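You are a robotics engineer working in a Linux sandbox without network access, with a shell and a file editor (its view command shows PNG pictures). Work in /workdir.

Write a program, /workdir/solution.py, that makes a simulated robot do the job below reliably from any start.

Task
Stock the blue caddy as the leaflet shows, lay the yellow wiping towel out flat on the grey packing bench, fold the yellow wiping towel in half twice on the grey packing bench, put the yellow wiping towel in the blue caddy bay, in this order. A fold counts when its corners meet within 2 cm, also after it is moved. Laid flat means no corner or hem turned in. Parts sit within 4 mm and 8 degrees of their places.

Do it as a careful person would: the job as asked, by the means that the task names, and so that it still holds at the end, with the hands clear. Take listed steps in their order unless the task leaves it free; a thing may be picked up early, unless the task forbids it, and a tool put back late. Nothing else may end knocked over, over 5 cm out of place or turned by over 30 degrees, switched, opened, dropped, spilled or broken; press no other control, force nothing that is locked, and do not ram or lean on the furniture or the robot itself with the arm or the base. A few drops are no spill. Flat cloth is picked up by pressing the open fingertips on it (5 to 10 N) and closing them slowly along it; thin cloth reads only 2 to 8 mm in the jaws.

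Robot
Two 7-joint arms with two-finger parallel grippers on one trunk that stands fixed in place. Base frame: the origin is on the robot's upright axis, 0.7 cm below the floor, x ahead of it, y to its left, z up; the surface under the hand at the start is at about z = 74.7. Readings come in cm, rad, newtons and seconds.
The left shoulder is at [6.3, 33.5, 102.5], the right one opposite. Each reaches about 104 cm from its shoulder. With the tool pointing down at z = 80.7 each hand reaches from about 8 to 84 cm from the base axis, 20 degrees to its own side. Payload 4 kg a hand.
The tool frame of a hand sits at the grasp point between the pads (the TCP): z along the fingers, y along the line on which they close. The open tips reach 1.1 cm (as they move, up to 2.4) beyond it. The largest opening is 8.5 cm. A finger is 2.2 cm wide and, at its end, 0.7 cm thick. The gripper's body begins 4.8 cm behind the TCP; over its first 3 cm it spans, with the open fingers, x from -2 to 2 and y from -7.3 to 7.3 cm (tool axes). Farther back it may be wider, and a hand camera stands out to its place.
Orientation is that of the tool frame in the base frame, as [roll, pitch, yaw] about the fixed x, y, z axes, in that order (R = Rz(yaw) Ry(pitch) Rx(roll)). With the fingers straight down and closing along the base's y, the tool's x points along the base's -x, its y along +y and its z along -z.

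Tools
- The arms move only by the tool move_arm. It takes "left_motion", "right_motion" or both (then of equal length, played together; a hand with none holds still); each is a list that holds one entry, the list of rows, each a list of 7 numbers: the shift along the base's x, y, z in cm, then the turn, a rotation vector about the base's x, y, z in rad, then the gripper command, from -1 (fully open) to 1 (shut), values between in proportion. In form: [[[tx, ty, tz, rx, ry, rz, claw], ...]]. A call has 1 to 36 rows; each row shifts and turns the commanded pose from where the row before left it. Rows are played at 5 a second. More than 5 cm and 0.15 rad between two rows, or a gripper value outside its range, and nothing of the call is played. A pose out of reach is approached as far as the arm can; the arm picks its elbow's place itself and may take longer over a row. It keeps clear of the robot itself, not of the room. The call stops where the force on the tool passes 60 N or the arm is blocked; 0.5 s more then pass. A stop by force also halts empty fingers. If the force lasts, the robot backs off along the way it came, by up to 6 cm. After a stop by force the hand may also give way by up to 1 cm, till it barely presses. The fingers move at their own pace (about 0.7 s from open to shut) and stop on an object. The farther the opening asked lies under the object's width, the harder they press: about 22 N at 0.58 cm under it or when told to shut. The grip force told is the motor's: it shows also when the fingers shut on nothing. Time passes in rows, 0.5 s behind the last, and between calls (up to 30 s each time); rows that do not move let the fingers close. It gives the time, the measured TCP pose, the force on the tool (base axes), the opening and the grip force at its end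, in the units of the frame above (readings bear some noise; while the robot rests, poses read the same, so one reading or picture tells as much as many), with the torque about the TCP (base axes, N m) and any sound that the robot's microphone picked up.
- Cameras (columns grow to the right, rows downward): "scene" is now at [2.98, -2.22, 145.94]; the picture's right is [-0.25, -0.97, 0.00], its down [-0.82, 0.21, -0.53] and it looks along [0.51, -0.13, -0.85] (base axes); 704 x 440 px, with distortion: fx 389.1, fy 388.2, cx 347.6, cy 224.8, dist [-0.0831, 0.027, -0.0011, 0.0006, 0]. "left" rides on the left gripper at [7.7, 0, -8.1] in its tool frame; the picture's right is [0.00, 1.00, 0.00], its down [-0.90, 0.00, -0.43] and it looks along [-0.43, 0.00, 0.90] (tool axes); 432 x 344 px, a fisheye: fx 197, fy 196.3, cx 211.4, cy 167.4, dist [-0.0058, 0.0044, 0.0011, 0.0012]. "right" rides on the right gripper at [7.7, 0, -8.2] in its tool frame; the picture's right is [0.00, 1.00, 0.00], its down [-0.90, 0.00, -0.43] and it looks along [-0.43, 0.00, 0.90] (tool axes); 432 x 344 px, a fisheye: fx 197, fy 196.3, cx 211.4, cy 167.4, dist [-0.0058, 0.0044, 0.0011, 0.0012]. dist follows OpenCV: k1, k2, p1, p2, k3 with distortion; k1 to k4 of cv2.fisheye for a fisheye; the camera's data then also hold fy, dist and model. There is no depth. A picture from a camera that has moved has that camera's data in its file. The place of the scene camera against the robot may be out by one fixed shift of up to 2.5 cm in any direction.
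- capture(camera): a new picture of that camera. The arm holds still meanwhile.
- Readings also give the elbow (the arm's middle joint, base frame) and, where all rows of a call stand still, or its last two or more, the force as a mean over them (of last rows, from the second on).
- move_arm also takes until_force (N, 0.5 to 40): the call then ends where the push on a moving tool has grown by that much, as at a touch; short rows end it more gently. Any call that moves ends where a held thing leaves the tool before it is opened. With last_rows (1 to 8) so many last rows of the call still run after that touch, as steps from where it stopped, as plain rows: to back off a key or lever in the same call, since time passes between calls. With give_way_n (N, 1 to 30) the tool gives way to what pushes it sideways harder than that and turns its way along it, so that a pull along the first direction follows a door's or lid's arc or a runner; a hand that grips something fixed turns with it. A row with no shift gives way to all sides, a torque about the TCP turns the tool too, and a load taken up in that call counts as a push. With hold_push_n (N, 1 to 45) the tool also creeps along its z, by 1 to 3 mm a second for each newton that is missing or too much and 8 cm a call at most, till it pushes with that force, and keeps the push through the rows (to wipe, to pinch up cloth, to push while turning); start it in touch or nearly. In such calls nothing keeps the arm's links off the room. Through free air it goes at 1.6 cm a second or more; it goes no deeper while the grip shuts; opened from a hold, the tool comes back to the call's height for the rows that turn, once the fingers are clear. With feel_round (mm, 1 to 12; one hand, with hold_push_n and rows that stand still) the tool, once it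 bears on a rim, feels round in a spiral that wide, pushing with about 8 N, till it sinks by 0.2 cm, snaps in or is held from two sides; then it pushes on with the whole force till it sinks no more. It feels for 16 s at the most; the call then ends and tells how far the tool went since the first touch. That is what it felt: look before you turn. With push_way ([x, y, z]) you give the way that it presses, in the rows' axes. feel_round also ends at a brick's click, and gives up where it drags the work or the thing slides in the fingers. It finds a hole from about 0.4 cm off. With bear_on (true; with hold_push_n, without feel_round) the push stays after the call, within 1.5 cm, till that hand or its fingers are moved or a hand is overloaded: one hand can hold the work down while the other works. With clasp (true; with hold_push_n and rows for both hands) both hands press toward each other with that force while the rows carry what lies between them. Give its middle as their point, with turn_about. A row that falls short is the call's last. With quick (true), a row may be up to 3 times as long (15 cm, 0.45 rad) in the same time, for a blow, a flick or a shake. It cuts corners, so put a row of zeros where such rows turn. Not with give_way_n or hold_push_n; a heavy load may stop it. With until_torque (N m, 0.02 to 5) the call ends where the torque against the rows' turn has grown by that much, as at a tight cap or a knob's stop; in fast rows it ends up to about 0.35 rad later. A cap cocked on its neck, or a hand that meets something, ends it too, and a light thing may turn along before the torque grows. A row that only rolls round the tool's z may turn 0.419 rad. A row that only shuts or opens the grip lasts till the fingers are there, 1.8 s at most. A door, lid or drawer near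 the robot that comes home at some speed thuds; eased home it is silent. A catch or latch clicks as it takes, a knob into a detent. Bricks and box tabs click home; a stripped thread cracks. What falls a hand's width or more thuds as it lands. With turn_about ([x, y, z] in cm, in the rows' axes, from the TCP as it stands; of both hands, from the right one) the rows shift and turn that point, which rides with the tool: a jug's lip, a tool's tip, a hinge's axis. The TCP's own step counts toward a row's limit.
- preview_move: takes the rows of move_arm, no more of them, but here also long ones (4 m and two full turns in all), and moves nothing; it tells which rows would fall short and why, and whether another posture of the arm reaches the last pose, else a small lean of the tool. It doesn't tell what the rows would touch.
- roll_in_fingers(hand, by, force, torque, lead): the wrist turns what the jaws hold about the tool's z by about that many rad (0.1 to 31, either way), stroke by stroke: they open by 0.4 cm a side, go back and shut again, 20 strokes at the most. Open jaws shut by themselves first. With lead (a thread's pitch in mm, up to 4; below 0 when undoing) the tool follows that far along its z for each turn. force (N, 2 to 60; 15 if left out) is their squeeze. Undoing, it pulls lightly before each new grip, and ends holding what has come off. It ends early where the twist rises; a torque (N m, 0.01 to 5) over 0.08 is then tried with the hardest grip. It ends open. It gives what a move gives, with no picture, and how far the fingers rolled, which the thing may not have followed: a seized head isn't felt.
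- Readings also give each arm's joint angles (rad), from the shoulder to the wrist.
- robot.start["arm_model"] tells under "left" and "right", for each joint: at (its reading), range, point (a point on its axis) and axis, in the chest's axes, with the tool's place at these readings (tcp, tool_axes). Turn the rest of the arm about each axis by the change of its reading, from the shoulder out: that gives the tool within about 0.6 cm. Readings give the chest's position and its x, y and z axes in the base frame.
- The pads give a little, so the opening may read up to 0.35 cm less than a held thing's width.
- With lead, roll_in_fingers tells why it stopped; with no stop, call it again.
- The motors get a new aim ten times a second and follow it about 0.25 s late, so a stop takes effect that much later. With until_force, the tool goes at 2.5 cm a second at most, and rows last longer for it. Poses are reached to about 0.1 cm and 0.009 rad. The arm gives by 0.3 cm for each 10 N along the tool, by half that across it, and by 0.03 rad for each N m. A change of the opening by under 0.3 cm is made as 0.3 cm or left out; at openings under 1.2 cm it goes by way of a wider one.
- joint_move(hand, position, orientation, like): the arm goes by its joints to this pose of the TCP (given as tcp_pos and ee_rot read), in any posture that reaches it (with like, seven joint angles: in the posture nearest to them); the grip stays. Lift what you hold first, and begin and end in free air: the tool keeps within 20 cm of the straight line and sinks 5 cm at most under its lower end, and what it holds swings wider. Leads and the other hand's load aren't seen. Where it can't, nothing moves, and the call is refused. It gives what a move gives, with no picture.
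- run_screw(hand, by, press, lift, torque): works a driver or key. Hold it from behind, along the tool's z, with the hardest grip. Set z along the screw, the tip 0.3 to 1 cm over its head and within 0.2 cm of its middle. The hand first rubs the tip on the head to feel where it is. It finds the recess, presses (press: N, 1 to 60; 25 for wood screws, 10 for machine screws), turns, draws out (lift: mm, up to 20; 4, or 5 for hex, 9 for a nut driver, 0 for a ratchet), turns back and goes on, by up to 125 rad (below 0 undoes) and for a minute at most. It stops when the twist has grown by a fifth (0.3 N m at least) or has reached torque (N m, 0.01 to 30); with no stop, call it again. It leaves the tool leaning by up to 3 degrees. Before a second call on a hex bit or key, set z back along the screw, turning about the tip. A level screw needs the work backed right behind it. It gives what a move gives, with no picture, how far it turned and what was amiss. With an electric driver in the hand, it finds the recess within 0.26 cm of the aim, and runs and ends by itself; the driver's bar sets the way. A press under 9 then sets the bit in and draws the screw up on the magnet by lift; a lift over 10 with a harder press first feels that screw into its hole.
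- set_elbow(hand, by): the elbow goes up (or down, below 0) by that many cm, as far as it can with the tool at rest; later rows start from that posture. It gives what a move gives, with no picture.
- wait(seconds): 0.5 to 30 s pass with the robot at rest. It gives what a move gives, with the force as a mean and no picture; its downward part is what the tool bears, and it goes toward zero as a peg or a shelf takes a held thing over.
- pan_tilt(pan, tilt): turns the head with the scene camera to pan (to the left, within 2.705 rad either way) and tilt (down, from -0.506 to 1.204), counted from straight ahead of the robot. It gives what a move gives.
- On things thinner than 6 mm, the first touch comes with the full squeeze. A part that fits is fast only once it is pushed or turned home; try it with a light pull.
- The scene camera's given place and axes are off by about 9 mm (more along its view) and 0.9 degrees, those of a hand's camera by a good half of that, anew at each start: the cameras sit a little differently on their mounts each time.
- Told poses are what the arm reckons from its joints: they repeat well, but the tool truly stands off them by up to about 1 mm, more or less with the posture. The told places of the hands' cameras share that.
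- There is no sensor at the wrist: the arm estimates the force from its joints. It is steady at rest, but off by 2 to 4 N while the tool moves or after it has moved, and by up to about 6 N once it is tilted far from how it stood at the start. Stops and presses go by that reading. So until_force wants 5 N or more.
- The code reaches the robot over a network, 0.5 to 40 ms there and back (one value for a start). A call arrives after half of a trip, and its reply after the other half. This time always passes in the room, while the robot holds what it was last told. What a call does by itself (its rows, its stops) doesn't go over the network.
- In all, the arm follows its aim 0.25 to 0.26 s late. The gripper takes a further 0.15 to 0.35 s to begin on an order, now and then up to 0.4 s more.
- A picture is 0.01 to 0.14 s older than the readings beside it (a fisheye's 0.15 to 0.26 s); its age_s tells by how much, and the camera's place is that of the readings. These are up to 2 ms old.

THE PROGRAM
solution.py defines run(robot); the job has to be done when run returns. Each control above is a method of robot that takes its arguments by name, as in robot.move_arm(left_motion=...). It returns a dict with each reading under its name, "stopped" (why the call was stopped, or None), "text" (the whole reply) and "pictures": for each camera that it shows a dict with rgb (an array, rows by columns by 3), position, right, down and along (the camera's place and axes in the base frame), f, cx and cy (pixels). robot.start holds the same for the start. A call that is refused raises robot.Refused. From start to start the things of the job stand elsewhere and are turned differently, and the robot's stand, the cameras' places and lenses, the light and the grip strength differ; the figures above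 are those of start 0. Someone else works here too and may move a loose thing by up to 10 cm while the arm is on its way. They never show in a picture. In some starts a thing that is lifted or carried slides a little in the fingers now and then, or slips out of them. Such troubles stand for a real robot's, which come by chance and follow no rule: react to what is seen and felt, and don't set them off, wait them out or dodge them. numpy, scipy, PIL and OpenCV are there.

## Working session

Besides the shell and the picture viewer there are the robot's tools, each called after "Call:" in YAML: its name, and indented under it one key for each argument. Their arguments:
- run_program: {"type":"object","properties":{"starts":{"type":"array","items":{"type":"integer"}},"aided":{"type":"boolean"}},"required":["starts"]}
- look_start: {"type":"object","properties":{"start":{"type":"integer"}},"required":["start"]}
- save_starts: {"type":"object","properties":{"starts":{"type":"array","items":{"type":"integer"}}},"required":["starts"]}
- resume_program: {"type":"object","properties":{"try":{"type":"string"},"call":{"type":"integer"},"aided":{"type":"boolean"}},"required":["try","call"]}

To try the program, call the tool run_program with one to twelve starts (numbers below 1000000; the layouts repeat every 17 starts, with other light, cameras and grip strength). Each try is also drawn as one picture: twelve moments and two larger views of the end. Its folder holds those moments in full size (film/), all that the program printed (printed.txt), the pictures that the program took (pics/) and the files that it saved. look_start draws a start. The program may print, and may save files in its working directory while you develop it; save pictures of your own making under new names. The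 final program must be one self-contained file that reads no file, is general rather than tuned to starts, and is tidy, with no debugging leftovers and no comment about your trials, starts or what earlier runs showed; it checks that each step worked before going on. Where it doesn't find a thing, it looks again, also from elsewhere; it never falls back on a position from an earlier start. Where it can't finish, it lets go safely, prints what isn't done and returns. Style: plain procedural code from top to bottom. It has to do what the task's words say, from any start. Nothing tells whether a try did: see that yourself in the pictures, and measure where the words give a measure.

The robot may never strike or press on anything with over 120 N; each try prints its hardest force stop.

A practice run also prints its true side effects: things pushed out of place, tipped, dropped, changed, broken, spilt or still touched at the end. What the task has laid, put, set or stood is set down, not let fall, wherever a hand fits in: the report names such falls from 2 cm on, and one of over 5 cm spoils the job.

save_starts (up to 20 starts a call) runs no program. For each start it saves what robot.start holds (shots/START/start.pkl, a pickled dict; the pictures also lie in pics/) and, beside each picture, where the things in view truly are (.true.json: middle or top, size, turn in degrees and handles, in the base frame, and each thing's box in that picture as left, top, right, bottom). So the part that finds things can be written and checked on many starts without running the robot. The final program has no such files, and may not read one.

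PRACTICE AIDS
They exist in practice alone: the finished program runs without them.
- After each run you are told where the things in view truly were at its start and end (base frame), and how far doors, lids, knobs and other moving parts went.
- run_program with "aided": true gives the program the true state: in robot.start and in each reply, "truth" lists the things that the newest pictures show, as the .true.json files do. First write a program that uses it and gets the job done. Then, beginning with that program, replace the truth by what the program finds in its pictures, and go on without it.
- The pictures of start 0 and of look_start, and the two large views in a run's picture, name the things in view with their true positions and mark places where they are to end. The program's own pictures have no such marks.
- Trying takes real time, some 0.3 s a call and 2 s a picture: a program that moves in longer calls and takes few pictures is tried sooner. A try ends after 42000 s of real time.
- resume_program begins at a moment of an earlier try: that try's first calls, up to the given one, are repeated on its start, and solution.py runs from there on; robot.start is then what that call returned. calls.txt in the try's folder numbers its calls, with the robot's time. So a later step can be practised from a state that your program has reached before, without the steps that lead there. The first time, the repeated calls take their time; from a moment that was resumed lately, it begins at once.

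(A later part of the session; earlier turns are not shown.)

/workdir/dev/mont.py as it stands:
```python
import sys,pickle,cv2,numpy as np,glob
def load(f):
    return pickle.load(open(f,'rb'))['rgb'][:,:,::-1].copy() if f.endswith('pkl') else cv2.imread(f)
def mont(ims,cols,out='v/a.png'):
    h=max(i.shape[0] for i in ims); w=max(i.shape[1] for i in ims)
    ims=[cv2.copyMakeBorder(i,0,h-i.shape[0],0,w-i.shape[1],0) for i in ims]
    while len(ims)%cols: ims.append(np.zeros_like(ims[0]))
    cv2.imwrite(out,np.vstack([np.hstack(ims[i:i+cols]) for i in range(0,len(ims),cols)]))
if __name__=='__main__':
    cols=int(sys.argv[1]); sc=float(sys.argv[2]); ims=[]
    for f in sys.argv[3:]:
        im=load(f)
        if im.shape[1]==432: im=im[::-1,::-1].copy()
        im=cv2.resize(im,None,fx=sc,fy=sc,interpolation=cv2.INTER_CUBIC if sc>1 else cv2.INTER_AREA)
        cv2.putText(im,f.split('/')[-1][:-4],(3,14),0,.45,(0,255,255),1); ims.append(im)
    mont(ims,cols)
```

```bash
cd /workdir && cat src/p3_cam.py src/p4_room.py
```

```text
# ----------------------------------------------------------------- cameras

def make_view(camera, picture):
    """A picture with its colours scaled to the grey of the room, and its lens."""
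    rgb = picture["rgb"].astype(np.float32) + 4.0
    view = {key: picture[key] for key in ("f", "fy", "cx", "cy")}
    view.update(camera=camera, dist=[float(k) for k in picture["dist"]],
                told_position=np.array(picture["position"], float),
                told_axes=np.array([picture[key] for key in ("right", "down", "along")], float))
    view["clear"] = unobstructed(view, rgb.shape[:2])
    pixels = cv2.blur(rgb, (5, 5))[view["clear"] > 0][::7]
    grey = np.ones(3)
    for limit in (0.25, 0.15):
        scaled = pixels / grey
        plain = pixels[np.ptp(scaled, axis=1) < limit * scaled.max(1)]
        if len(plain) > 50:
            grey = np.median(plain[plain[:, 1] >= np.percentile(plain[:, 1], 40)], 0)
    view["rgb"] = rgb / grey.astype(np.float32)
    return view


def look(camera):
    return make_view(camera, S["robot"].capture(camera=camera)["pictures"][camera])


def camera_pose(view):
    """Place and axes (rows) in the bench frame, corrected for the camera's mount."""
    mount = S["mount"][view["camera"]]
    position = view["told_position"] + mount[:3] @ view["told_axes"]
    return to_bench(position), turn(mount[3:]) @ view["told_axes"] @ S["axes"]


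def project(view, points):
    position, axes = camera_pose(view)
    points = np.asarray(points)
    kind = np.float32 if points.dtype == np.float32 else float
    c = (points - position.astype(kind)) @ axes.T.astype(kind)
    x, y, z = c[..., 0], c[..., 1], c[..., 2]
    k = view["dist"]
    if view["camera"] == "scene":
        z = np.maximum(z, 1.0)
        x, y = x / z, y / z
        r2 = x * x + y * y
        scale = 1 + r2 * (k[0] + r2 * (k[1] + r2 * k[4]))
        x, y = (x * scale + 2 * k[2] * x * y + k[3] * (r2 + 2 * x * x),
                y * scale + 2 * k[3] * x * y + k[2] * (r2 + 2 * y * y))
    else:
        r = np.sqrt(x * x + y * y) + 1e-6
        t = np.arctan2(r, z)
        t2 = t * t
        scale = t * (1 + t2 * (k[0] + t2 * (k[1] + t2 * (k[2] + t2 * k[3])))) / r
        x, y = x * scale, y * scale
    return np.stack([view["cx"] + view["f"] * x, view["cy"] + view["fy"] * y], -1)


def sample(image, pixels):
    """Bilinear values of an image at an array of pixel positions; 0 outside it."""
    flat = pixels.reshape(-1, 2).astype(np.float32)
    padded = np.zeros((len(flat) // 1024 * 1024 + 1024, 2), np.float32)
    padded[:len(flat)] = np.clip(flat, -9, 9999)
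    values = cv2.remap(image, padded.reshape(-1, 1024, 2), None, cv2.INTER_LINEAR)
    values = values.reshape((-1,) + image.shape[2:])[:len(flat)]
    return values.reshape(pixels.shape[:-1] + image.shape[2:])


def unobstructed(view, shape):
    """1 where the picture shows neither the lens's rim nor one of the hands."""
    clear = np.zeros(shape, np.uint8)
    clear[3:-3, 3:-3] = 1
    if view["camera"] != "scene":
        rows, columns = np.indices(shape)
        clear[np.hypot(columns - view["cx"], rows - view["cy"]) > 207] = 0
    position, axes = camera_pose(view)
    for hand in HANDS:
        p, R = pose(hand)
        blocks = hand_blocks(opening(hand))
        for block in blocks[:FINGER_BLOCKS] if hand == view["camera"] else blocks:
            corners = p + block @ R.T
            if np.min(unit(corners - position) @ axes[2]) > -0.3:
                pixels = project(view, (corners[:, None] + corners[None]).reshape(-1, 3) / 2)
                cv2.fillConvexPoly(clear, cv2.convexHull(np.clip(pixels, -3000, 3000).astype(np.int32)), 0)
    return cv2.erode(clear, np.ones((7, 7), np.uint8)).astype(np.float32)


def in_sight(view, pixels):
    return sample(view["clear"], pixels) > 0.9


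def project_edges(view, points, tangents):
    """Pixels of points on edges, and the unit normals of the edges in the picture."""
    pixels = project(view, points)
    along = unit(project(view, points + 0.05 * tangents) - pixels)
    return pixels, np.stack([along[..., 1], -along[..., 0]], -1)


def edge_offsets(view, pixels, normals, reach):
    """How far along each normal the nearest strong edge lies, and its strength."""
    steps = np.arange(-reach - 1.5, reach + 1.6, 0.5)
    line = pixels[:, None] + steps[:, None] * normals[:, None]
    side = normals[:, None, ::-1] * [1, -1]
    profile = np.sqrt(sum(sample(view["rgb"], line + k * side) for k in (-1, 0, 1)) / 3)
    slope = length(profile[:, 4:] - profile[:, :-4])
    steps = steps[2:-2]
    peak = (slope[:, 1:-1] >= slope[:, :-2]) & (slope[:, 1:-1] > slope[:, 2:])
    merit = peak * np.sqrt(slope[:, 1:-1]) * np.exp(-0.5 * (steps[1:-1] / reach) ** 2)
    rows, best = np.arange(len(pixels)), merit.argmax(1) + 1
    before, at, after = slope[rows, best - 1], slope[rows, best], slope[rows, best + 1]
    shift = np.clip((before - after) / (2 * (before - 2 * at + after) - 1e-9), -0.5, 0.5)
    return steps[best] + 0.5 * shift, at * peak[rows, best - 1]


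def fit_edges(views, edges, spread, reaches):
    """Fit parameters, starting from zero, so that a model's edges lie on the pictures'.

    edges(parameters, view) gives pixels, normals and which of them can be seen;
    spread is how far each parameter is expected to be from zero.  Returns the
    parameters, their standard errors and the share of edge points that matched.
    """
    spread = np.asarray(spread, float)
    x = np.zeros(len(spread))
    for reach in reaches:
        slopes, offsets, strengths = [], [], []
        for view in views:
            pixels, normals, seen = edges(x * spread, view)
            seen = seen & in_sight(view, pixels)
            moved = [edges((x + 0.01 * e) * spread, view)[0] for e in np.eye(len(x))]
            slopes.append(np.sum((np.array(moved) - pixels) * normals, -1).T[seen] / 0.01)
            offset, strength = edge_offsets(view, pixels[seen], normals[seen], reach)
            offsets.append(offset)
            strengths.append(np.clip(strength / 0.08, 0, 1) ** 2)
        slope, offset, strength = np.vstack(slopes), np.hstack(offsets), np.hstack(strengths)
        step = np.zeros(len(x))
        for scale in reach * vec(1.0, 0.6, 0.4, 0.25, 0.2):
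            weight = strength / (1 + ((offset - slope @ step) / scale) ** 2) ** 2
            information = slope.T @ (weight[:, None] * slope) + np.eye(len(x))
            step = np.linalg.solve(information, slope.T @ (weight * offset) - x)
        x += step
    matched = np.sum((np.abs(offset - slope @ step) < 0.7) & (strength > 0.1)) / (len(offset) + 5)
    return x * spread, np.sqrt(np.diag(np.linalg.inv(information))) * spread, matched


def colour_map(view, colour):
    """How well each pixel has a colour, from 0 to 1."""
    if colour not in view:
        red, red_spread, green, green_spread, darkest, brightest = COLOURS[colour]
        rgb = cv2.GaussianBlur(view["rgb"], (0, 0), 0.9)
        share, bright = rgb / rgb.sum(-1, keepdims=True), rgb.max(-1)
        off = ((share[..., 0] - red) / red_spread) ** 2 + ((share[..., 1] - green) / green_spread) ** 2
        off += ((bright - np.clip(bright, darkest, brightest)) / 0.08) ** 2
        view[colour] = 1 / (1 + (off / 2) ** 3)
    return view[colour]


def edge_map(view):
    """Per pixel, the direction of the edge there (as a doubled angle), long where it is distinct."""
    if "edges" not in view:
        smooth = cv2.GaussianBlur(np.sqrt(view["rgb"]), (0, 0), 0.9)
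        dy, dx = np.gradient(smooth, axis=(0, 1))
        tensor = np.stack([dx * dx - dy * dy, 2 * dx * dy, dx * dx + dy * dy], -1).sum(2)
        tensor = cv2.GaussianBlur(tensor, (0, 0), 0.9)
        floor = 4 * np.median(tensor[..., 2][view["clear"] > 0]) + 1e-4
        view["edges"] = (tensor[..., :2] / (tensor[..., 2:] + floor)).astype(np.float32)
    return view["edges"]


def colour_at(views, points, colour):
    """How well the views agree that points have a colour, and how many of them see each."""
    total = count = 0
    for view in views:
        pixels = project(view, points.astype(np.float32))
        seen = in_sight(view, pixels)
        total, count = total + seen * sample(colour_map(view, colour), pixels), count + seen
    return (total / np.maximum(count, 1)).astype(np.float32), count


# ---------------------------------------------------------------- the room

def own_axes(points, place):
    """Points in the axes of something flat that lies at (x, y, yaw)."""
    return (points - vec(place[0], place[1], 0)) @ yawed(place[2])


def on_caddy(points, place=None):
    place = S["caddy"] if place is None else place
    return np.asarray(points, float) @ yawed(place[2]).T + vec(place[0], place[1], 0)


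def beyond(*excesses):
    """Distance from a solid, given by how much points exceed it along perpendicular ways."""
    return np.sqrt(sum(np.maximum(e, 0) ** 2 for e in excesses)) + np.minimum(np.maximum.reduce(excesses), 0)


def part_distance(points, name, foot, axis):
    z, r = part_shape(name)[:2]
    along = (points - foot) @ axis
    out = np.sqrt(np.maximum(np.sum((points - foot) ** 2, -1) - along ** 2, 0))
    wide = np.flatnonzero(r > 0.75 * r.max())
    low, high = max(wide[0] - 1, 0), min(wide[-1] + 1, len(z) - 1)
    belly = beyond(out - r.max(), z[low] - along, along - (z[high] + z[wide[-1]]) / 2)
    return np.minimum(belly, beyond(out - r[1:-1].min(), -along, along - z[-1]))


def loose_distance(points, without=None):
    """Distance of points from the caddy, the stand and the parts."""
    x, y, z = np.moveaxis(own_axes(points, S["caddy"]), -1, 0)
    outline = beyond(np.abs(x) - CADDY_HALF[0], np.abs(y) - CADDY_HALF[1])
    nearest = np.minimum(beyond(np.abs(outline + 0.25) - 0.25, z - CADDY_RIM),
                         beyond(np.maximum(outline, INSERT_FRONT - x), z - INSERT_TOP))
    if S["stand"] is not None:
        x, y, z = np.moveaxis(own_axes(points, S["stand"]), -1, 0)
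        nearest = np.minimum(nearest, beyond(np.abs(x) - STAND_HALF[0], np.abs(y) - STAND_HALF[1], z - STAND_TOP))
    for name, (foot, axis) in S["parts"].items():
        if name != without:
            nearest = np.minimum(nearest, part_distance(points, name, foot, axis))
    return nearest


def unhidden(view, points, without=None, first=0.5):
    """Whether nothing known stands between the camera and each point."""
    rays = unit(camera_pose(view)[0] - points)
    return loose_distance(points[:, None] + rays[:, None] * np.arange(first, 20, 0.5)[:, None], without).min(1) > 0.1


def match_plan(views, middle, half, height, cell, yaws, plan):
    """Where a flat pattern lies within half of middle: (x, y, yaw) and a score up to 1.

    plan(x, y) gives, for each colour, weights over the pattern's own axes.
    """
    steps = np.arange(-half - 22, half + 22.01, cell)
    ground = grid(middle[0] + steps, middle[1] + steps, [height])[:, :, 0]
    patch = np.arange(-22, 22.01, cell)
    patch = grid(patch, patch, [0])[:, :, 0]
    maps = {}
    for colour in plan(patch[..., 0], patch[..., 1]):
        agreed, count = colour_at(views, ground, colour)
        maps[colour] = ((2 * agreed - 1) * (count > 0)).astype(np.float32)
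    best = None, -np.inf
    for yaw in yaws:
        local = own_axes(patch, (0, 0, yaw))
        weights = plan(local[..., 0], local[..., 1])
        score = sum(cv2.matchTemplate(maps[c], w.astype(np.float32), cv2.TM_CCORR) for c, w in weights.items())
        score /= sum(np.abs(w).sum() for w in weights.values())
        i, j = np.unravel_index(score.argmax(), score.shape)
        if score[i, j] > best[1]:
            best = vec(middle[0] - half + i * cell, middle[1] - half + j * cell, yaw), score[i, j]
    return best


def caddy_plan(x, y):
    outline = np.maximum(np.abs(x) - CADDY_HALF[0], np.abs(y) - CADDY_HALF[1])
    insert = (outline < -0.5) & (x > INSERT_FRONT)
    for hole_x, hole_y, radius in HOLES.values():
        insert &= np.hypot(x - hole_x, y - hole_y) > radius + 0.2
    return {"blue": 1.0 * ((outline < 0) & (x < INSERT_FRONT)) - 2.0 * ((outline > 0) & (outline < 2)) - 2.0 * insert,
            "insert": 1.0 * insert}


def stand_plan(x, y):
    outline = np.maximum(np.abs(x) - STAND_HALF[0], np.abs(y) - STAND_HALF[1])
    return {"wood": 1.0 * (outline < 0) - 1.0 * ((outline > 0) & (outline < 2))}


def caddy_edges(view, place, cache):
    """The caddy's holes and rim in a picture."""
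    a = np.arange(20) * np.pi / 10
    t = np.linspace(-0.92, 0.92, 16)
    points = [np.c_[x + r * np.cos(a), y + r * np.sin(a), INSERT_TOP + 0 * a] for x, y, r in HOLES.values()]
    tangents = [np.c_[-np.sin(a), np.cos(a), 0 * a]] * len(HOLES)
    lines = [(0, INSERT_FRONT, INSERT_TOP)] + [(k, s * CADDY_HALF[k], CADDY_RIM) for k in (0, 1) for s in (-1, 1)]
    for k, at, height in lines:
        points.append(np.eye(3)[k] * at + np.outer(t * CADDY_HALF[1 - k], np.eye(3)[1 - k]) + UP * height)
        tangents.append(np.tile(np.eye(3)[1 - k], (len(t), 1)))
    points = on_caddy(np.vstack(points), place)
    if id(view) not in cache:
        camera = own_axes(camera_pose(view)[0], place)
        far_sides = [True] + [camera[k] / at < 1 for k, at, _ in lines[1:]]
        distinct = np.r_[[True] * (len(a) * len(HOLES)), np.repeat(far_sides, len(t))]
        cache[id(view)] = distinct & unhidden(view, points + 0.15 * UP)
    return (*project_edges(view, points, np.vstack(tangents) @ yawed(place[2]).T), cache[id(view)])


def shift_frame(by):
    """Move the bench frame by (x, y, z, yaw)."""
    S["origin"], S["axes"] = to_base(by[:3]), S["axes"] @ yawed(by[3])


def calibrate(views, frame_spread, mount_spread, reaches):
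    """Fit the bench frame and one camera's mount to the caddy as the views show it."""
    camera = views[0]["camera"]
    origin, axes, mount, cache = S["origin"], S["axes"], S["mount"][camera], {}

    def edges(x, view):
        S.update(origin=origin, axes=axes)
        shift_frame(x[:4])
        S["mount"][camera] = mount + x[4:]
        return caddy_edges(view, S["caddy"], cache)

    spread = np.r_[frame_spread * vec(1, 1, 1, 0.04), mount_spread * vec(1, 1, 1.6, 0.02, 0.02, 0.02)]
    x, _, matched = fit_edges(views, edges, spread, reaches)
    edges(x, views[0])
    return matched
```

```bash
cd /workdir && cat src/p5_items.py dev/off.py t.py
```

```text
# ------------------------------------------------------- finding the parts

def part_shape(name):
    """Heights and radii of a part's rims, its faces' outward normals and their colours."""
    z, r = np.array([(0, 0)] + [row[:2] for row in PROFILES[name]], float).T
    return z, r, unit(np.stack([np.diff(z), -np.diff(r)], -1)), [row[2] for row in PROFILES[name]]


def part_height(name):
    return PROFILES[name][-1][0]


def seen_from(view, foot, axis):
    """The camera's distance from and height along a part's axis, and axes that face it."""
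    sight = camera_pose(view)[0].astype(foot.dtype) - foot
    height = np.sum(sight * axis, -1, keepdims=True)
    toward = unit(sight - height * axis)
    return np.sum(sight * toward, -1, keepdims=True), height, np.stack([toward, np.cross(axis, toward), axis], -2)


def on_part(name, foot, sight, z, r, cos, sin):
    """Points on a part's surface, and whether the part itself leaves them in sight."""
    away, height, axes = sight
    x, y = np.broadcast_arrays(r * cos + 0 * away, r * sin)
    seen = np.ones(x.shape, bool)
    for rim_z, rim_r, _ in PROFILES[name][:-1]:
        t = (rim_z - z) / (height - z + 1e-5)
        seen &= (t < 0.002) | (t > 1) | ((x + t * (away - x)) ** 2 + (y - t * y) ** 2 > (rim_r - 0.02) ** 2)
    local = np.stack([x, y, z + 0 * x], -1).astype(foot.dtype)
    return foot[..., None, :] + local @ axes, seen


def part_edges(name, foot, axis, view, fine=True):
    """The outline and creases of a part (or of many poses of it) in a picture."""
    z, r, normal, colour = part_shape(name)
    sight = away, height, axes = seen_from(view, foot, axis)
    rims, sides = [], []
    for k in range(1, len(z) - 1):
        crease = colour[k] != colour[k - 1] or normal[k] @ normal[k - 1] < 0.8
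        count = (16 if r[k] < 1.6 else 24) if fine else 8
        rims += [(z[k], r[k], (i + 0.5) * 2 * np.pi / count, *normal[k - 1], *normal[k], crease) for i in range(count)]
        count = int(np.ceil((z[k + 1] - z[k]) / (0.5 if fine else 2.0)))
        rise = (np.arange(count) + 0.5) / max(count, 1)
        sides += [(z[k] + t * (z[k + 1] - z[k]), r[k] + t * (r[k + 1] - r[k]), normal[k, 1] / normal[k, 0], sign)
                  for t in rise for sign in (-1, 1)]
    rim_z, rim_r, angle, out1, up1, out2, up2, crease = np.array(rims, foot.dtype).T
    side_z, side_r, slope, sign = np.array(sides, foot.dtype).T
    lower = out1 * (away * np.cos(angle) - rim_r) + up1 * (height - rim_z) > 0
    upper = out2 * (away * np.cos(angle) - rim_r) + up2 * (height - rim_z) > 0
    graze = np.clip((side_r - slope * (height - side_z)) / (away + 1e-5), -1, 1)
    cos = np.concatenate([np.cos(angle) + 0 * away, graze], -1)
    sin = np.concatenate([np.sin(angle) + 0 * away, sign * np.sqrt(1 - graze ** 2)], -1)
    points, seen = on_part(name, foot, sight, np.r_[rim_z, side_z], np.r_[rim_r, side_r], cos, sin)
    seen &= np.concatenate([(lower ^ upper) | (lower & (crease > 0)), np.abs(graze) < 0.97], -1)
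    round_, taper = np.r_[0 * angle + 1, 0 * slope], np.r_[0 * angle, -slope]
    tangents = np.stack([taper * cos - round_ * sin, taper * sin + round_ * cos, 1 - round_ + 0 * cos], -1) @ axes
    return (*project_edges(view, points, tangents), seen, points)


def part_patches(name, foot, axis, view):
    """Pixels on a part's faces, the colour due at each, and which can be seen."""
    z, r, normal, colour = part_shape(name)
    sight = away, height, _ = seen_from(view, foot, axis)
    rows = [(z[k] + t * (z[k + 1] - z[k]), r[k] + t * (r[k + 1] - r[k]), angle, *normal[k], k)
            for k in range(len(colour)) if np.hypot(z[k + 1] - z[k], r[k + 1] - r[k]) > 0.5
            for t, angle in ((0.3, -0.7), (0.3, 0.7), (0.7, -0.6), (0.7, 0.6))]
    z, r, angle, out, up, face = np.array(rows, foot.dtype).T
    points, seen = on_part(name, foot, sight, z, r, np.cos(angle), np.sin(angle))
    seen &= out * (away * np.cos(angle) - r) + up * (height - z) > 0.2 * np.hypot(away, height - z)
    return project(view, points), [colour[int(k)] for k in face], seen, points


def pose_scores(name, feet, axes, views, fine=False):
    """For many poses of a part, how well its edges and its colours show (each up to 1)."""
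    feet, axes = feet.astype(np.float32), axes.astype(np.float32)
    sums = np.zeros((4, len(feet)))
    for view, start in itertools.product(views, range(0, len(feet), 3000)):
        some = slice(start, start + 3000)
        pixels, n, seen, points = part_edges(name, feet[some], axes[some], view, fine)
        seen &= in_sight(view, pixels)
        if fine:
            seen &= unhidden(view, points.reshape(-1, 3), name).reshape(seen.shape)
        edge = sample(edge_map(view), pixels)
        aligned = edge[..., 0] * (n[..., 0] ** 2 - n[..., 1] ** 2) + edge[..., 1] * 2 * n[..., 0] * n[..., 1]
        sums[:2, some] += (aligned * seen).sum(1), seen.sum(1)
        pixels, colours, seen, points = part_patches(name, feet[some], axes[some], view)
        seen &= in_sight(view, pixels)
        if fine:
            seen &= unhidden(view, points.reshape(-1, 3), name).reshape(seen.shape)
        for colour in sorted(set(colours)):
            which = np.array(colours) == colour
            sums[2, some] += (sample(colour_map(view, colour), pixels[:, which]) * seen[:, which]).sum(1)
        sums[3, some] += seen.sum(1)
    return sums[0] / (sums[1] + 12), sums[2] / (sums[3] + 3)


def fit_part(name, foot, axis, views, reaches=(4, 2.5, 1.5), shift=0.5, tilt=0.03):
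    """Refine a part's pose.  Returns foot, axis, a score and the doubt about its place."""
    half = part_height(name) / 2
    middle, across = foot + half * axis, np.linalg.svd(axis[None])[2][1:]
    free = {id(view): unhidden(view, part_edges(name, foot, axis, view)[3], name) for view in views}

    def moved(x):
        new_axis = unit(axis + x[3:] @ across)
        return middle + x[:3] - half * new_axis, new_axis

    def edges(x, view):
        pixels, normals, seen, _ = part_edges(name, *moved(x), view)
        return pixels, normals, seen & free[id(view)]

    x, error, matched = fit_edges(views, edges, np.r_[shift * np.ones(3), tilt, tilt], reaches)
    foot, axis = moved(x)
    edge, colour = pose_scores(name, foot[None], axis[None], views, fine=True)
    return foot, axis, float(np.sqrt(max(edge[0], 0) * matched) * colour[0]), float(length(error[:2]))


def standing_poses(name, low, high):
    cell = 0.3 if name == "brush" else 0.35
    feet = grid(np.arange(low[0], high[0], cell), np.arange(low[1], high[1], cell), [0.2]).reshape(-1, 3)
    raised = [feet]
    if S["stand"] is not None:
        raised.append(feet[np.all(np.abs(own_axes(feet, S["stand"])[:, :2]) < STAND_HALF, 1)] + UP * (STAND_TOP - 0.2))
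    local = own_axes(feet, S["caddy"])
    on_insert = np.all(np.abs(local[:, :2]) < CADDY_HALF, 1) & (local[:, 0] > INSERT_FRONT)
    feet = np.vstack(raised + [feet[on_insert] + UP * (INSERT_TOP - 0.2)])
    return feet, np.tile(UP, (len(feet), 1))


def fallen_poses(name, low, high):
    height, radius = part_height(name), part_shape(name)[1].max()
    spots = grid(np.arange(low[0], high[0], 0.7), np.arange(low[1], high[1], 0.7), [0]).reshape(-1, 3)
    feet, axes = [], []
    for (pitch, lift), yaw in itertools.product(((0.03, 0.2), (0.03, 2.3), (0.35, 0.2), (-0.3, 0.2)), range(0, 360, 15)):
        axis = yawed(np.radians(yaw)) @ vec(np.cos(pitch), 0, np.sin(pitch))
        feet.append(spots + UP * (radius + lift + abs(axis[2]) * height / 2) - axis * height / 2)
        axes.append(np.tile(axis, (len(spots), 1)))
    return np.vstack(feet).astype(np.float32), np.vstack(axes).astype(np.float32)


def likely_poses(name, feet, axes, views):
    """The poses whose axis runs through space that has the part's colours."""
    z, _, _, colours = part_shape(name)
    low, high = feet.min(0) - [15, 15, 0], feet.max(0) + 15
    low[2], high[2] = 0, 19
    space = grid(*[np.arange(a, b + 0.8, 0.8) for a, b in zip(low, high)])
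    votes = np.zeros(len(feet), np.float32)
    for colour in sorted(set(colours) - {"white", "steel"}):
        agreed, count = colour_at(views, space, colour)
        agreed *= count / (count + 0.5)
        for k in np.flatnonzero((np.array(colours) == colour) & (np.diff(z) > 1)):
            for along in (0.75 * z[k] + 0.25 * z[k + 1], 0.25 * z[k] + 0.75 * z[k + 1]):
                cells = np.clip(np.rint((feet + along * axes - low) / 0.8).astype(int), 0, np.array(agreed.shape) - 1)
                votes += agreed[tuple(cells.T)]
    return np.flatnonzero(votes >= 0.6 * votes.max())


def search_part(name, views, low, high, poses=standing_poses):
    """The best fit of a part between two corners of the bench, as fit_part gives it."""
    feet, axes = poses(name, low, high)
    keep = likely_poses(name, feet, axes, views)
    keep = keep[loose_distance(feet[keep] + axes[keep] * (part_height(name) - 0.8), name) > 0.3]
    feet, axes = feet[keep], axes[keep]
    score = np.prod(pose_scores(name, feet, axes, views), 0)
    best = None, None, 0.0, np.inf
    for _ in range(4 if len(score) else 0):
        k = score.argmax()
        tilt = 0.03 if poses is standing_poses else 0.15
        found = fit_part(name, feet[k].astype(float), axes[k].astype(float), views, tilt=tilt)
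        best = max(best, found, key=lambda fit: fit[2])
        score[length(feet - feet[k]) < 1.2] = -1
        if best[2] > 0.6:
            break
    return best


# offline helpers: load the solution's parts and old exploration pictures
import sys,glob,pickle,os,time,json
sys.path[:0]=['/workdir','/workdir/dev']
exec(compile(''.join(open(f).read() for f in sorted(glob.glob('/workdir/src/p*.py'))),'/workdir/build.py','exec'))
open('/workdir/build.py','w').write(''.join(open(f).read() for f in sorted(glob.glob('/workdir/src/p*.py'))))
from mont import mont
from tab import truth as start_truth
np.set_printoptions(precision=2,suppress=True,linewidth=170)
def true_frame(st):
    c=start_truth(st)['blue call-out caddy']
    S.update(origin=vec(*c['centre'][:2],c['foot_top_z'][0]),axes=yawed(np.radians(c['yaw']+90)),mount={k:np.zeros(6) for k in ('left','right','scene')})
def old_view(f):
    p=pickle.load(open(f,'rb')); r={}
    for h in HANDS:
        r[h+'_tcp_pos']=p['tool'][h][0]; r[h+'_ee_rot']=Rotation.from_matrix(p['tool'][h][1]).as_euler('xyz'); r[h+'_grip_width']=p['width'][h]
    S['reading']=r
    return make_view(p['cam'],p)
def bgr(view,k=1,mask=True):
    im=np.clip(view['rgb'][:,:,::-1]*150,0,255).astype('u1')
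    im=cv2.resize(im,None,fx=k,fy=k,interpolation=cv2.INTER_CUBIC)
    if mask: cv2.drawContours(im,cv2.findContours(cv2.resize(view['clear'].astype('u1'),None,fx=k,fy=k,interpolation=0),cv2.RETR_LIST,2)[0],-1,(0,160,0),1)
    return im
def dots(im,px,k=1,c=(255,0,255),r=0):
    for u in np.reshape(px,(-1,2)):
        if np.abs(u).max()<5000: cv2.circle(im,tuple(np.round((u+.5)*k-.5).astype(int).tolist()),r,c,-1)
NAMES={'hydrometer':'bulb hydrometer','water bottle':'top-up water bottle','grease tub':'terminal grease tub','soda bottle':'soda wash bottle','minus adapter':'minus post adapter','plus adapter':'plus post adapter','fuse tube':'spare fuse tube','brush':'terminal brush'}
def cal_frame(st):
    true_frame(st); y=pickle.load(open('/workdir/dev/cal.pkl','rb'))[st]
    S['origin']=S['origin']+S['axes']@y[:3]; S['axes']=S['axes']@yawed(y[3]); S['mount']['left']=y[4:]
def true_feet(st):
    T=start_truth(st); return {n:to_bench([*T[m]['centre'][:2],T[m]['foot_top_z'][0]]) for n,m in NAMES.items()}
exec(open('dev/off.py').read())
for st in (0,1,8,16):
    cal_frame(st); FT=true_feet(st)
    V=[old_view(f) for f in sorted(glob.glob(f'runs/007_start{st}/s0*'))[7:16]]
    t=time.time(); S.update(caddy=np.zeros(3),parts={}); S['stand'],sc=match_plan(V,(0,20),15,1.9,.25,np.radians(np.arange(-20,21,2)),stand_plan); print(st,S['stand'],sc,time.time()-t)
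    for n in HOLES:
        t=time.time(); f,a,s,d=search_part(n,V,(-22,-13),(39,32)); S['parts'][n]=(f,a)
        print('  ',n,f-FT[n],a[:2],round(s,2),round(d,3),round(time.time()-t,1))
```

```bash
cd /workdir && cat dev/lib0.py; cat dev/mont.py dev/tv.py tab.py
```

```text
import numpy as np, cv2, pickle, time
from scipy.spatial.transform import Rotation as Rot
S={}
def begin(robot):
    S['robot']=robot; S['r']=robot.start; S['grip']={h:(-1. if robot.start[h+'_grip_width']>8 else (1. if robot.start[h+'_gripper_force']>5 else claw(robot.start[h+'_grip_width']))) for h in ('left','right')}; S['n']=0
def claw(w): return float(np.clip(1-2*w/8.5,-1,1))
def pose(h):
    r=S['r']; return np.array(r[h+'_tcp_pos'],float),Rot.from_euler('xyz',r[h+'_ee_rot']).as_matrix()
def Rz(a): return Rot.from_rotvec([0,0,a]).as_matrix()
def Ry(a): return Rot.from_rotvec([0,a,0]).as_matrix()
def Rx(a): return Rot.from_rotvec([a,0,0]).as_matrix()
DOWN=np.diag([-1.,1,-1])
def down(yaw=0,lean=0): return Rz(yaw)@Ry(-lean)@DOWN
def call(name,**k):
    r=getattr(S['robot'],name)(**k)
    if 'left_tcp_pos' in r: S['r']=r
    if r.get('stopped') and 'as was asked' not in r['stopped']: print('  STOP',name,r['stopped'])
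    x=[l for l in r['text'].split('\n') if not l.startswith(('time_s','left_','right_','chest','head pan','taken','left joints allow','right joints allow')) and 'as was asked' not in l]
    if x: print('  NOTE',name,x)
    return r
def move(step=4.,turn=.14,hold=0,opts={},**goals):
    # goals: hand -> list of (pos,R,grip) (None keeps)
    cur={h:[*pose(h),S['grip'][h]] for h in goals}; rows={h:[] for h in goals}
    goals={h:(g if isinstance(g,list) else [g]) for h,g in goals.items()}
    for i in range(len(next(iter(goals.values())))):
        d={};n=1
        for h,g in goals.items():
            p,R,c=[a if a is not None else b for a,b in zip(g[i],cur[h])]
            d[h]=(np.array(p,float)-cur[h][0],Rot.from_matrix(R@cur[h][1].T).as_rotvec(),cur[h][2],c)
            n=max(n,int(np.ceil(np.linalg.norm(d[h][0])/step)),int(np.ceil(np.linalg.norm(d[h][1])/turn)))
            cur[h]=[np.array(p,float),R,c]
        for h in goals:
            rows[h]+=[[*map(float,d[h][0]/n),*map(float,d[h][1]/n),float(d[h][3])] for k in range(n)]
    for h in goals:
        rows[h]+=[[0,0,0,0,0,0,float(cur[h][2])]]*hold; S['grip'][h]=cur[h][2]
    n=len(next(iter(rows.values())))
    for i in range(0,n,36):
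        r=call('move_arm',**{h+'_motion':[rows[h][i:i+36]] for h in goals},**opts)
        if r['stopped']: break
    return r
def snap(cam,name=None):
    r=call('capture',camera=cam); p=dict(r['pictures'][cam]); 
    p['tool']={h:pose(h) for h in ('left','right')}; p['truth']=r.get('truth'); p['cam']=cam; p['width']={h:S['r'][h+'_grip_width'] for h in ('left','right')}
    S['n']+=1
    pickle.dump(p,open(f"s{S['n']:03d}_{name or ''}_{cam}.pkl",'wb'))
    return p
def truth(r=None): return {t['name']:t for t in (r or S['r'])['truth']}
def show(h,tag=''):
    r=S['r']; print(tag,r['time_s'],r[h+'_tcp_pos'],r[h+'_ee_rot'],'F',r[h+'_wrist_force'],'w',r[h+'_grip_width'],r[h+'_gripper_force'],'elb',r[h+'_elbow'])
def frame():
    T=truth(S['robot'].start); c=T['blue call-out caddy']; a=np.radians(c['yaw']+90); o=np.array([*c['centre'][:2],c['foot_top_z'][0]])
    S['a']=a; S['o']=o
def W(x,y,z): return S['o']+Rz(S['a'])@np.array([x,y,z])
def L(p): return Rz(-S['a'])@(np.array(p)-S['o'])
def D(yaw,lean=0): return down(S['a']+np.radians(yaw),np.radians(lean))
def ext(w): return 2.4-5.715+np.sqrt(5.715**2-(w/2-.5)**2)
def tw(tag='',cam='scene'):
    p=snap(cam,tag); t={t['name']:t for t in p['truth']}.get('yellow wiping towel')
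    if t is None: print(tag,'no towel'); return
    c=np.array([L(q) for q in t['own_corners']]); print(tag,c.round(1).tolist(),'open',t['lies_open'],'top',round(t['top_z']-S['o'][2],1),{k:v for k,v in t.items() if k not in('name','centre','corners','top_z','own_corners','lies_open','box')}); return c
def sh(tag=''):
    for h in ('left','right'):
        r=S['r']; print('  ',tag,h,r['time_s'],L(r[h+'_tcp_pos']).round(2),'F',r[h+'_wrist_force'],'w',r[h+'_grip_width'],r[h+'_gripper_force'],'q',r[h+'_joint angles'])
def turn(v): return cv2.Rodrigues(np.asarray(v,float))[0]
def rotvec(R): return Rot.from_matrix(R).as_rotvec()
def arm_frames(hand,q):
    m=S['model'][hand]; R=np.eye(3); t=np.array(S['chest'],float); pts=[]; axes=[]
    for point,axis,at,angle in zip(np.array(m['point']),np.array(m['axis']),m['at'],q):
        pts.append(R@point+t); axes.append(R@axis)
        Ri=turn(axis/np.linalg.norm(axis)*(angle-at)); t=R@(point-Ri@point)+t; R=R@Ri
    return R@m['tcp']+t,R@np.array(m['tool_axes']).T,np.array(pts),np.array(axes)
def solve_arm(hand,q,p,R,free=(0,1,2,3,4,5,6),rounds=30):
    q=np.array(q,float); free=list(free)
    for _ in range(rounds):
        p0,R0,pts,axes=arm_frames(hand,q)
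        e=np.r_[(p-p0)/40,rotvec(R@R0.T)]
        if np.linalg.norm(e)<1e-3: break
        J=np.vstack([np.cross(axes,p0-pts).T/40,axes.T])[:,free]
        d=J.T@np.linalg.solve(J@J.T+.002*np.eye(6),e)
        q[free]+=d/max(1,np.abs(d).max()/.5)
    return q,np.linalg.norm(e)*40
def posture(hand,p,R,swivel=0.):
    m=S['model'][hand]; sh=np.array(m['point'][1]); w=p-31*R[:,2]
    q=np.array([np.arctan2(w[1]-sh[1],w[0]-sh[0])*np.sign(m['axis'][0][2]),.5,swivel,1.5,0,1.1,0])
    _,R0,_,axes=arm_frames(hand,q); x=R0.T@R[:,0]
    q[6]=np.arctan2(x[1],x[0])*np.sign(axes[6]@R0[:,2])
    q,e=solve_arm(hand,q,p,R,(0,1,3,4,5,6))
    q[6]=(q[6]+np.pi)%(2*np.pi)-np.pi
    return q,e
def jmove(hand,p,R,swivel=0.):
    q,e=posture(hand,p,R,swivel)
    return call('joint_move',hand=hand,position=list(map(float,p)),orientation=Rot.from_matrix(R).as_euler('xyz').tolist(),like=q.tolist())
def setup(robot,s=None):
    import builtins
    f=open('log.txt','w'); globals()['print']=lambda *a:builtins.print(*a,file=f,flush=True)
    begin(robot)
    if 'arm_model' in robot.start and robot.start['time_s']<.1:
        frame(); S['model']=robot.start['arm_model']; S['chest']=robot.start['chest position']
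        pickle.dump({k:S[k] for k in ('a','o','model','chest')},open('frame.pkl','wb'))
    else: S.update(pickle.load(open(f'/workdir/runs/{s}/frame.pkl','rb')))
def pinch(h,xy,R,w=4,z0=8,f=6):
    move(**{h:(W(xy[0],xy[1],z0),R,claw(w))},hold=1)
    move(**{h:(W(xy[0],xy[1],4),R,None)})
    move(**{h:(W(xy[0],xy[1],1.),None,None)},step=.3,opts=dict(until_force=f)); a=S['r']
    move(**{h:[(None,None,claw(w*k)) for k in (.6,.3,0)]},hold=1); r=S['r']
    print('  pinch',h,L(a[h+'_tcp_pos']).round(2),a[h+'_wrist_force'],a[h+'_grip_width'],'->',L(r[h+'_tcp_pos']).round(2),r[h+'_wrist_force'],r[h+'_grip_width'])
def U(v): v=np.array(v,float); return v/np.linalg.norm(v)
def LP(h): return L(pose(h)[0])
def up(h,dz,g=None): return (pose(h)[0]+[0,0,dz],None,g)
def ang(v): return np.degrees(np.arctan2(v[1],v[0]))
def proj(p,X):
    Rm=np.array([p['right'],p['down'],p['along']]); c=(np.asarray(X,float)-p['position'])@Rm.T; k=p['dist']
    if p['model']=='fisheye':
        r=np.hypot(c[...,0],c[...,1])+1e-9; t=np.arctan2(r,c[...,2]); t2=t*t; s=t*(1+t2*(k[0]+t2*(k[1]+t2*(k[2]+t2*k[3]))))/r; x,y=c[...,0]*s,c[...,1]*s
    else:
        x,y=c[...,0]/c[...,2],c[...,1]/c[...,2]; r2=x*x+y*y; s=1+r2*(k[0]+r2*(k[1]+r2*k[4])); x,y=x*s+2*k[2]*x*y+k[3]*(r2+2*x*x),y*s+k[2]*(r2+2*y*y)+2*k[3]*x*y
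    return np.stack([p['cx']+p['f']*x,p['cy']+p['fy']*y],-1)
import sys,pickle,cv2,numpy as np,glob
def load(f):
    return pickle.load(open(f,'rb'))['rgb'][:,:,::-1].copy() if f.endswith('pkl') else cv2.imread(f)
def mont(ims,cols,out='v/a.png'):
    h=max(i.shape[0] for i in ims); w=max(i.shape[1] for i in ims)
    ims=[cv2.copyMakeBorder(i,0,h-i.shape[0],0,w-i.shape[1],0) for i in ims]
    while len(ims)%cols: ims.append(np.zeros_like(ims[0]))
    cv2.imwrite(out,np.vstack([np.hstack(ims[i:i+cols]) for i in range(0,len(ims),cols)]))
if __name__=='__main__':
    cols=int(sys.argv[1]); sc=float(sys.argv[2]); ims=[]
    for f in sys.argv[3:]:
        im=load(f)
        if im.shape[1]==432: im=im[::-1,::-1].copy()
        im=cv2.resize(im,None,fx=sc,fy=sc,interpolation=cv2.INTER_CUBIC if sc>1 else cv2.INTER_AREA)
        cv2.putText(im,f.split('/')[-1][:-4],(3,14),0,.45,(0,255,255),1); ims.append(im)
    mont(ims,cols)
# montage: scene pictures cropped round the towel, hand pictures whole
import sys,pickle,cv2,numpy as np,glob,os
sys.path.insert(0,'dev')
from lib0 import *
from mont import mont
run=glob.glob(f'runs/{int(sys.argv[1]):03d}_*')[0]; cols=int(sys.argv[2]); ims=[]
st=run.split('_')[1]; S.update(pickle.load(open(sorted(glob.glob(f'runs/*_{st}/frame.pkl'))[-1],'rb')))
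fs=sorted(glob.glob(run+'/s[0-9]*.pkl'))
if sys.argv[3:]: fs=[f for f in fs if int(os.path.basename(f)[1:4]) in map(int,sys.argv[3:])]
for f in fs:
    p=pickle.load(open(f,'rb')); im=p['rgb'][:,:,::-1]
    if p['cam']=='scene':
        u,v=proj(p,W(0,-24,8)); k=1.3*389/p['f']
        im=cv2.warpAffine(im,np.array([[k,0,190-k*u],[0,k,150-k*v]]),(380,300),flags=cv2.INTER_CUBIC)
    else: im=cv2.resize(im[::-1,::-1],(380,300),interpolation=cv2.INTER_AREA)
    cv2.putText(im,f.split('/')[-1][1:-4],(3,14),0,.45,(0,255,255),1); ims.append(im)
mont(ims,cols)
import json,numpy as np,pickle,sys
def truth(s):
    T={}
    for c in ('scene','left','right'):
        for t in json.load(open(f'shots/{s}/pics/000_{c}.true.json'))['things']:
            T[t['name']]=t
    return T
if __name__=='__main__':
  for s in range(20):
    T=truth(s); d=pickle.load(open(f'shots/{s}/start.pkl','rb'))
    c=T['blue call-out caddy']; a=np.radians(c['yaw']+90); o=np.array(c['centre'][:2])
    R=np.array([[np.cos(a),np.sin(a)],[-np.sin(a),np.cos(a)]])
    f=lambda p:np.round(R@(np.array(p[:2])-o),1).tolist()
    print(s,'caddy',c['centre'],c['yaw']+90,'robot',f([0,0]),'Lsh',f([6.3,33.5]),'Rsh',f([6.3,-33.5]),'bench',f(T['grey packing bench']['top']),T['grey packing bench']['top'][2],'stand',f(T['supplies stand']['centre']),T['supplies stand']['yaw']-c['yaw'],'towel',f(T['yellow wiping towel']['centre']),[f(p) for p in T['yellow wiping towel']['own_corners']])
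    print('    ',' '.join(f"{n.split()[0][:4]+n.split()[-1][:3]}{f(t['centre'])}{'S' if t['foot_top_z'][0]-c['foot_top_z'][0]>.2 else ''}/{(t['yaw']-c['yaw']+180)%360-180:.0f}{'T' if t['tilt'] else ''}" for n,t in sorted(T.items()) if 'foot_top_z' in t and t['size'][0]<6))
    print('    ',[(k,p['f'],p['rgb'].shape[:2]) for k,p in d['pictures'].items()],d['pictures']['scene']['position'],d['left_tcp_pos'],d['right_tcp_pos'])
```

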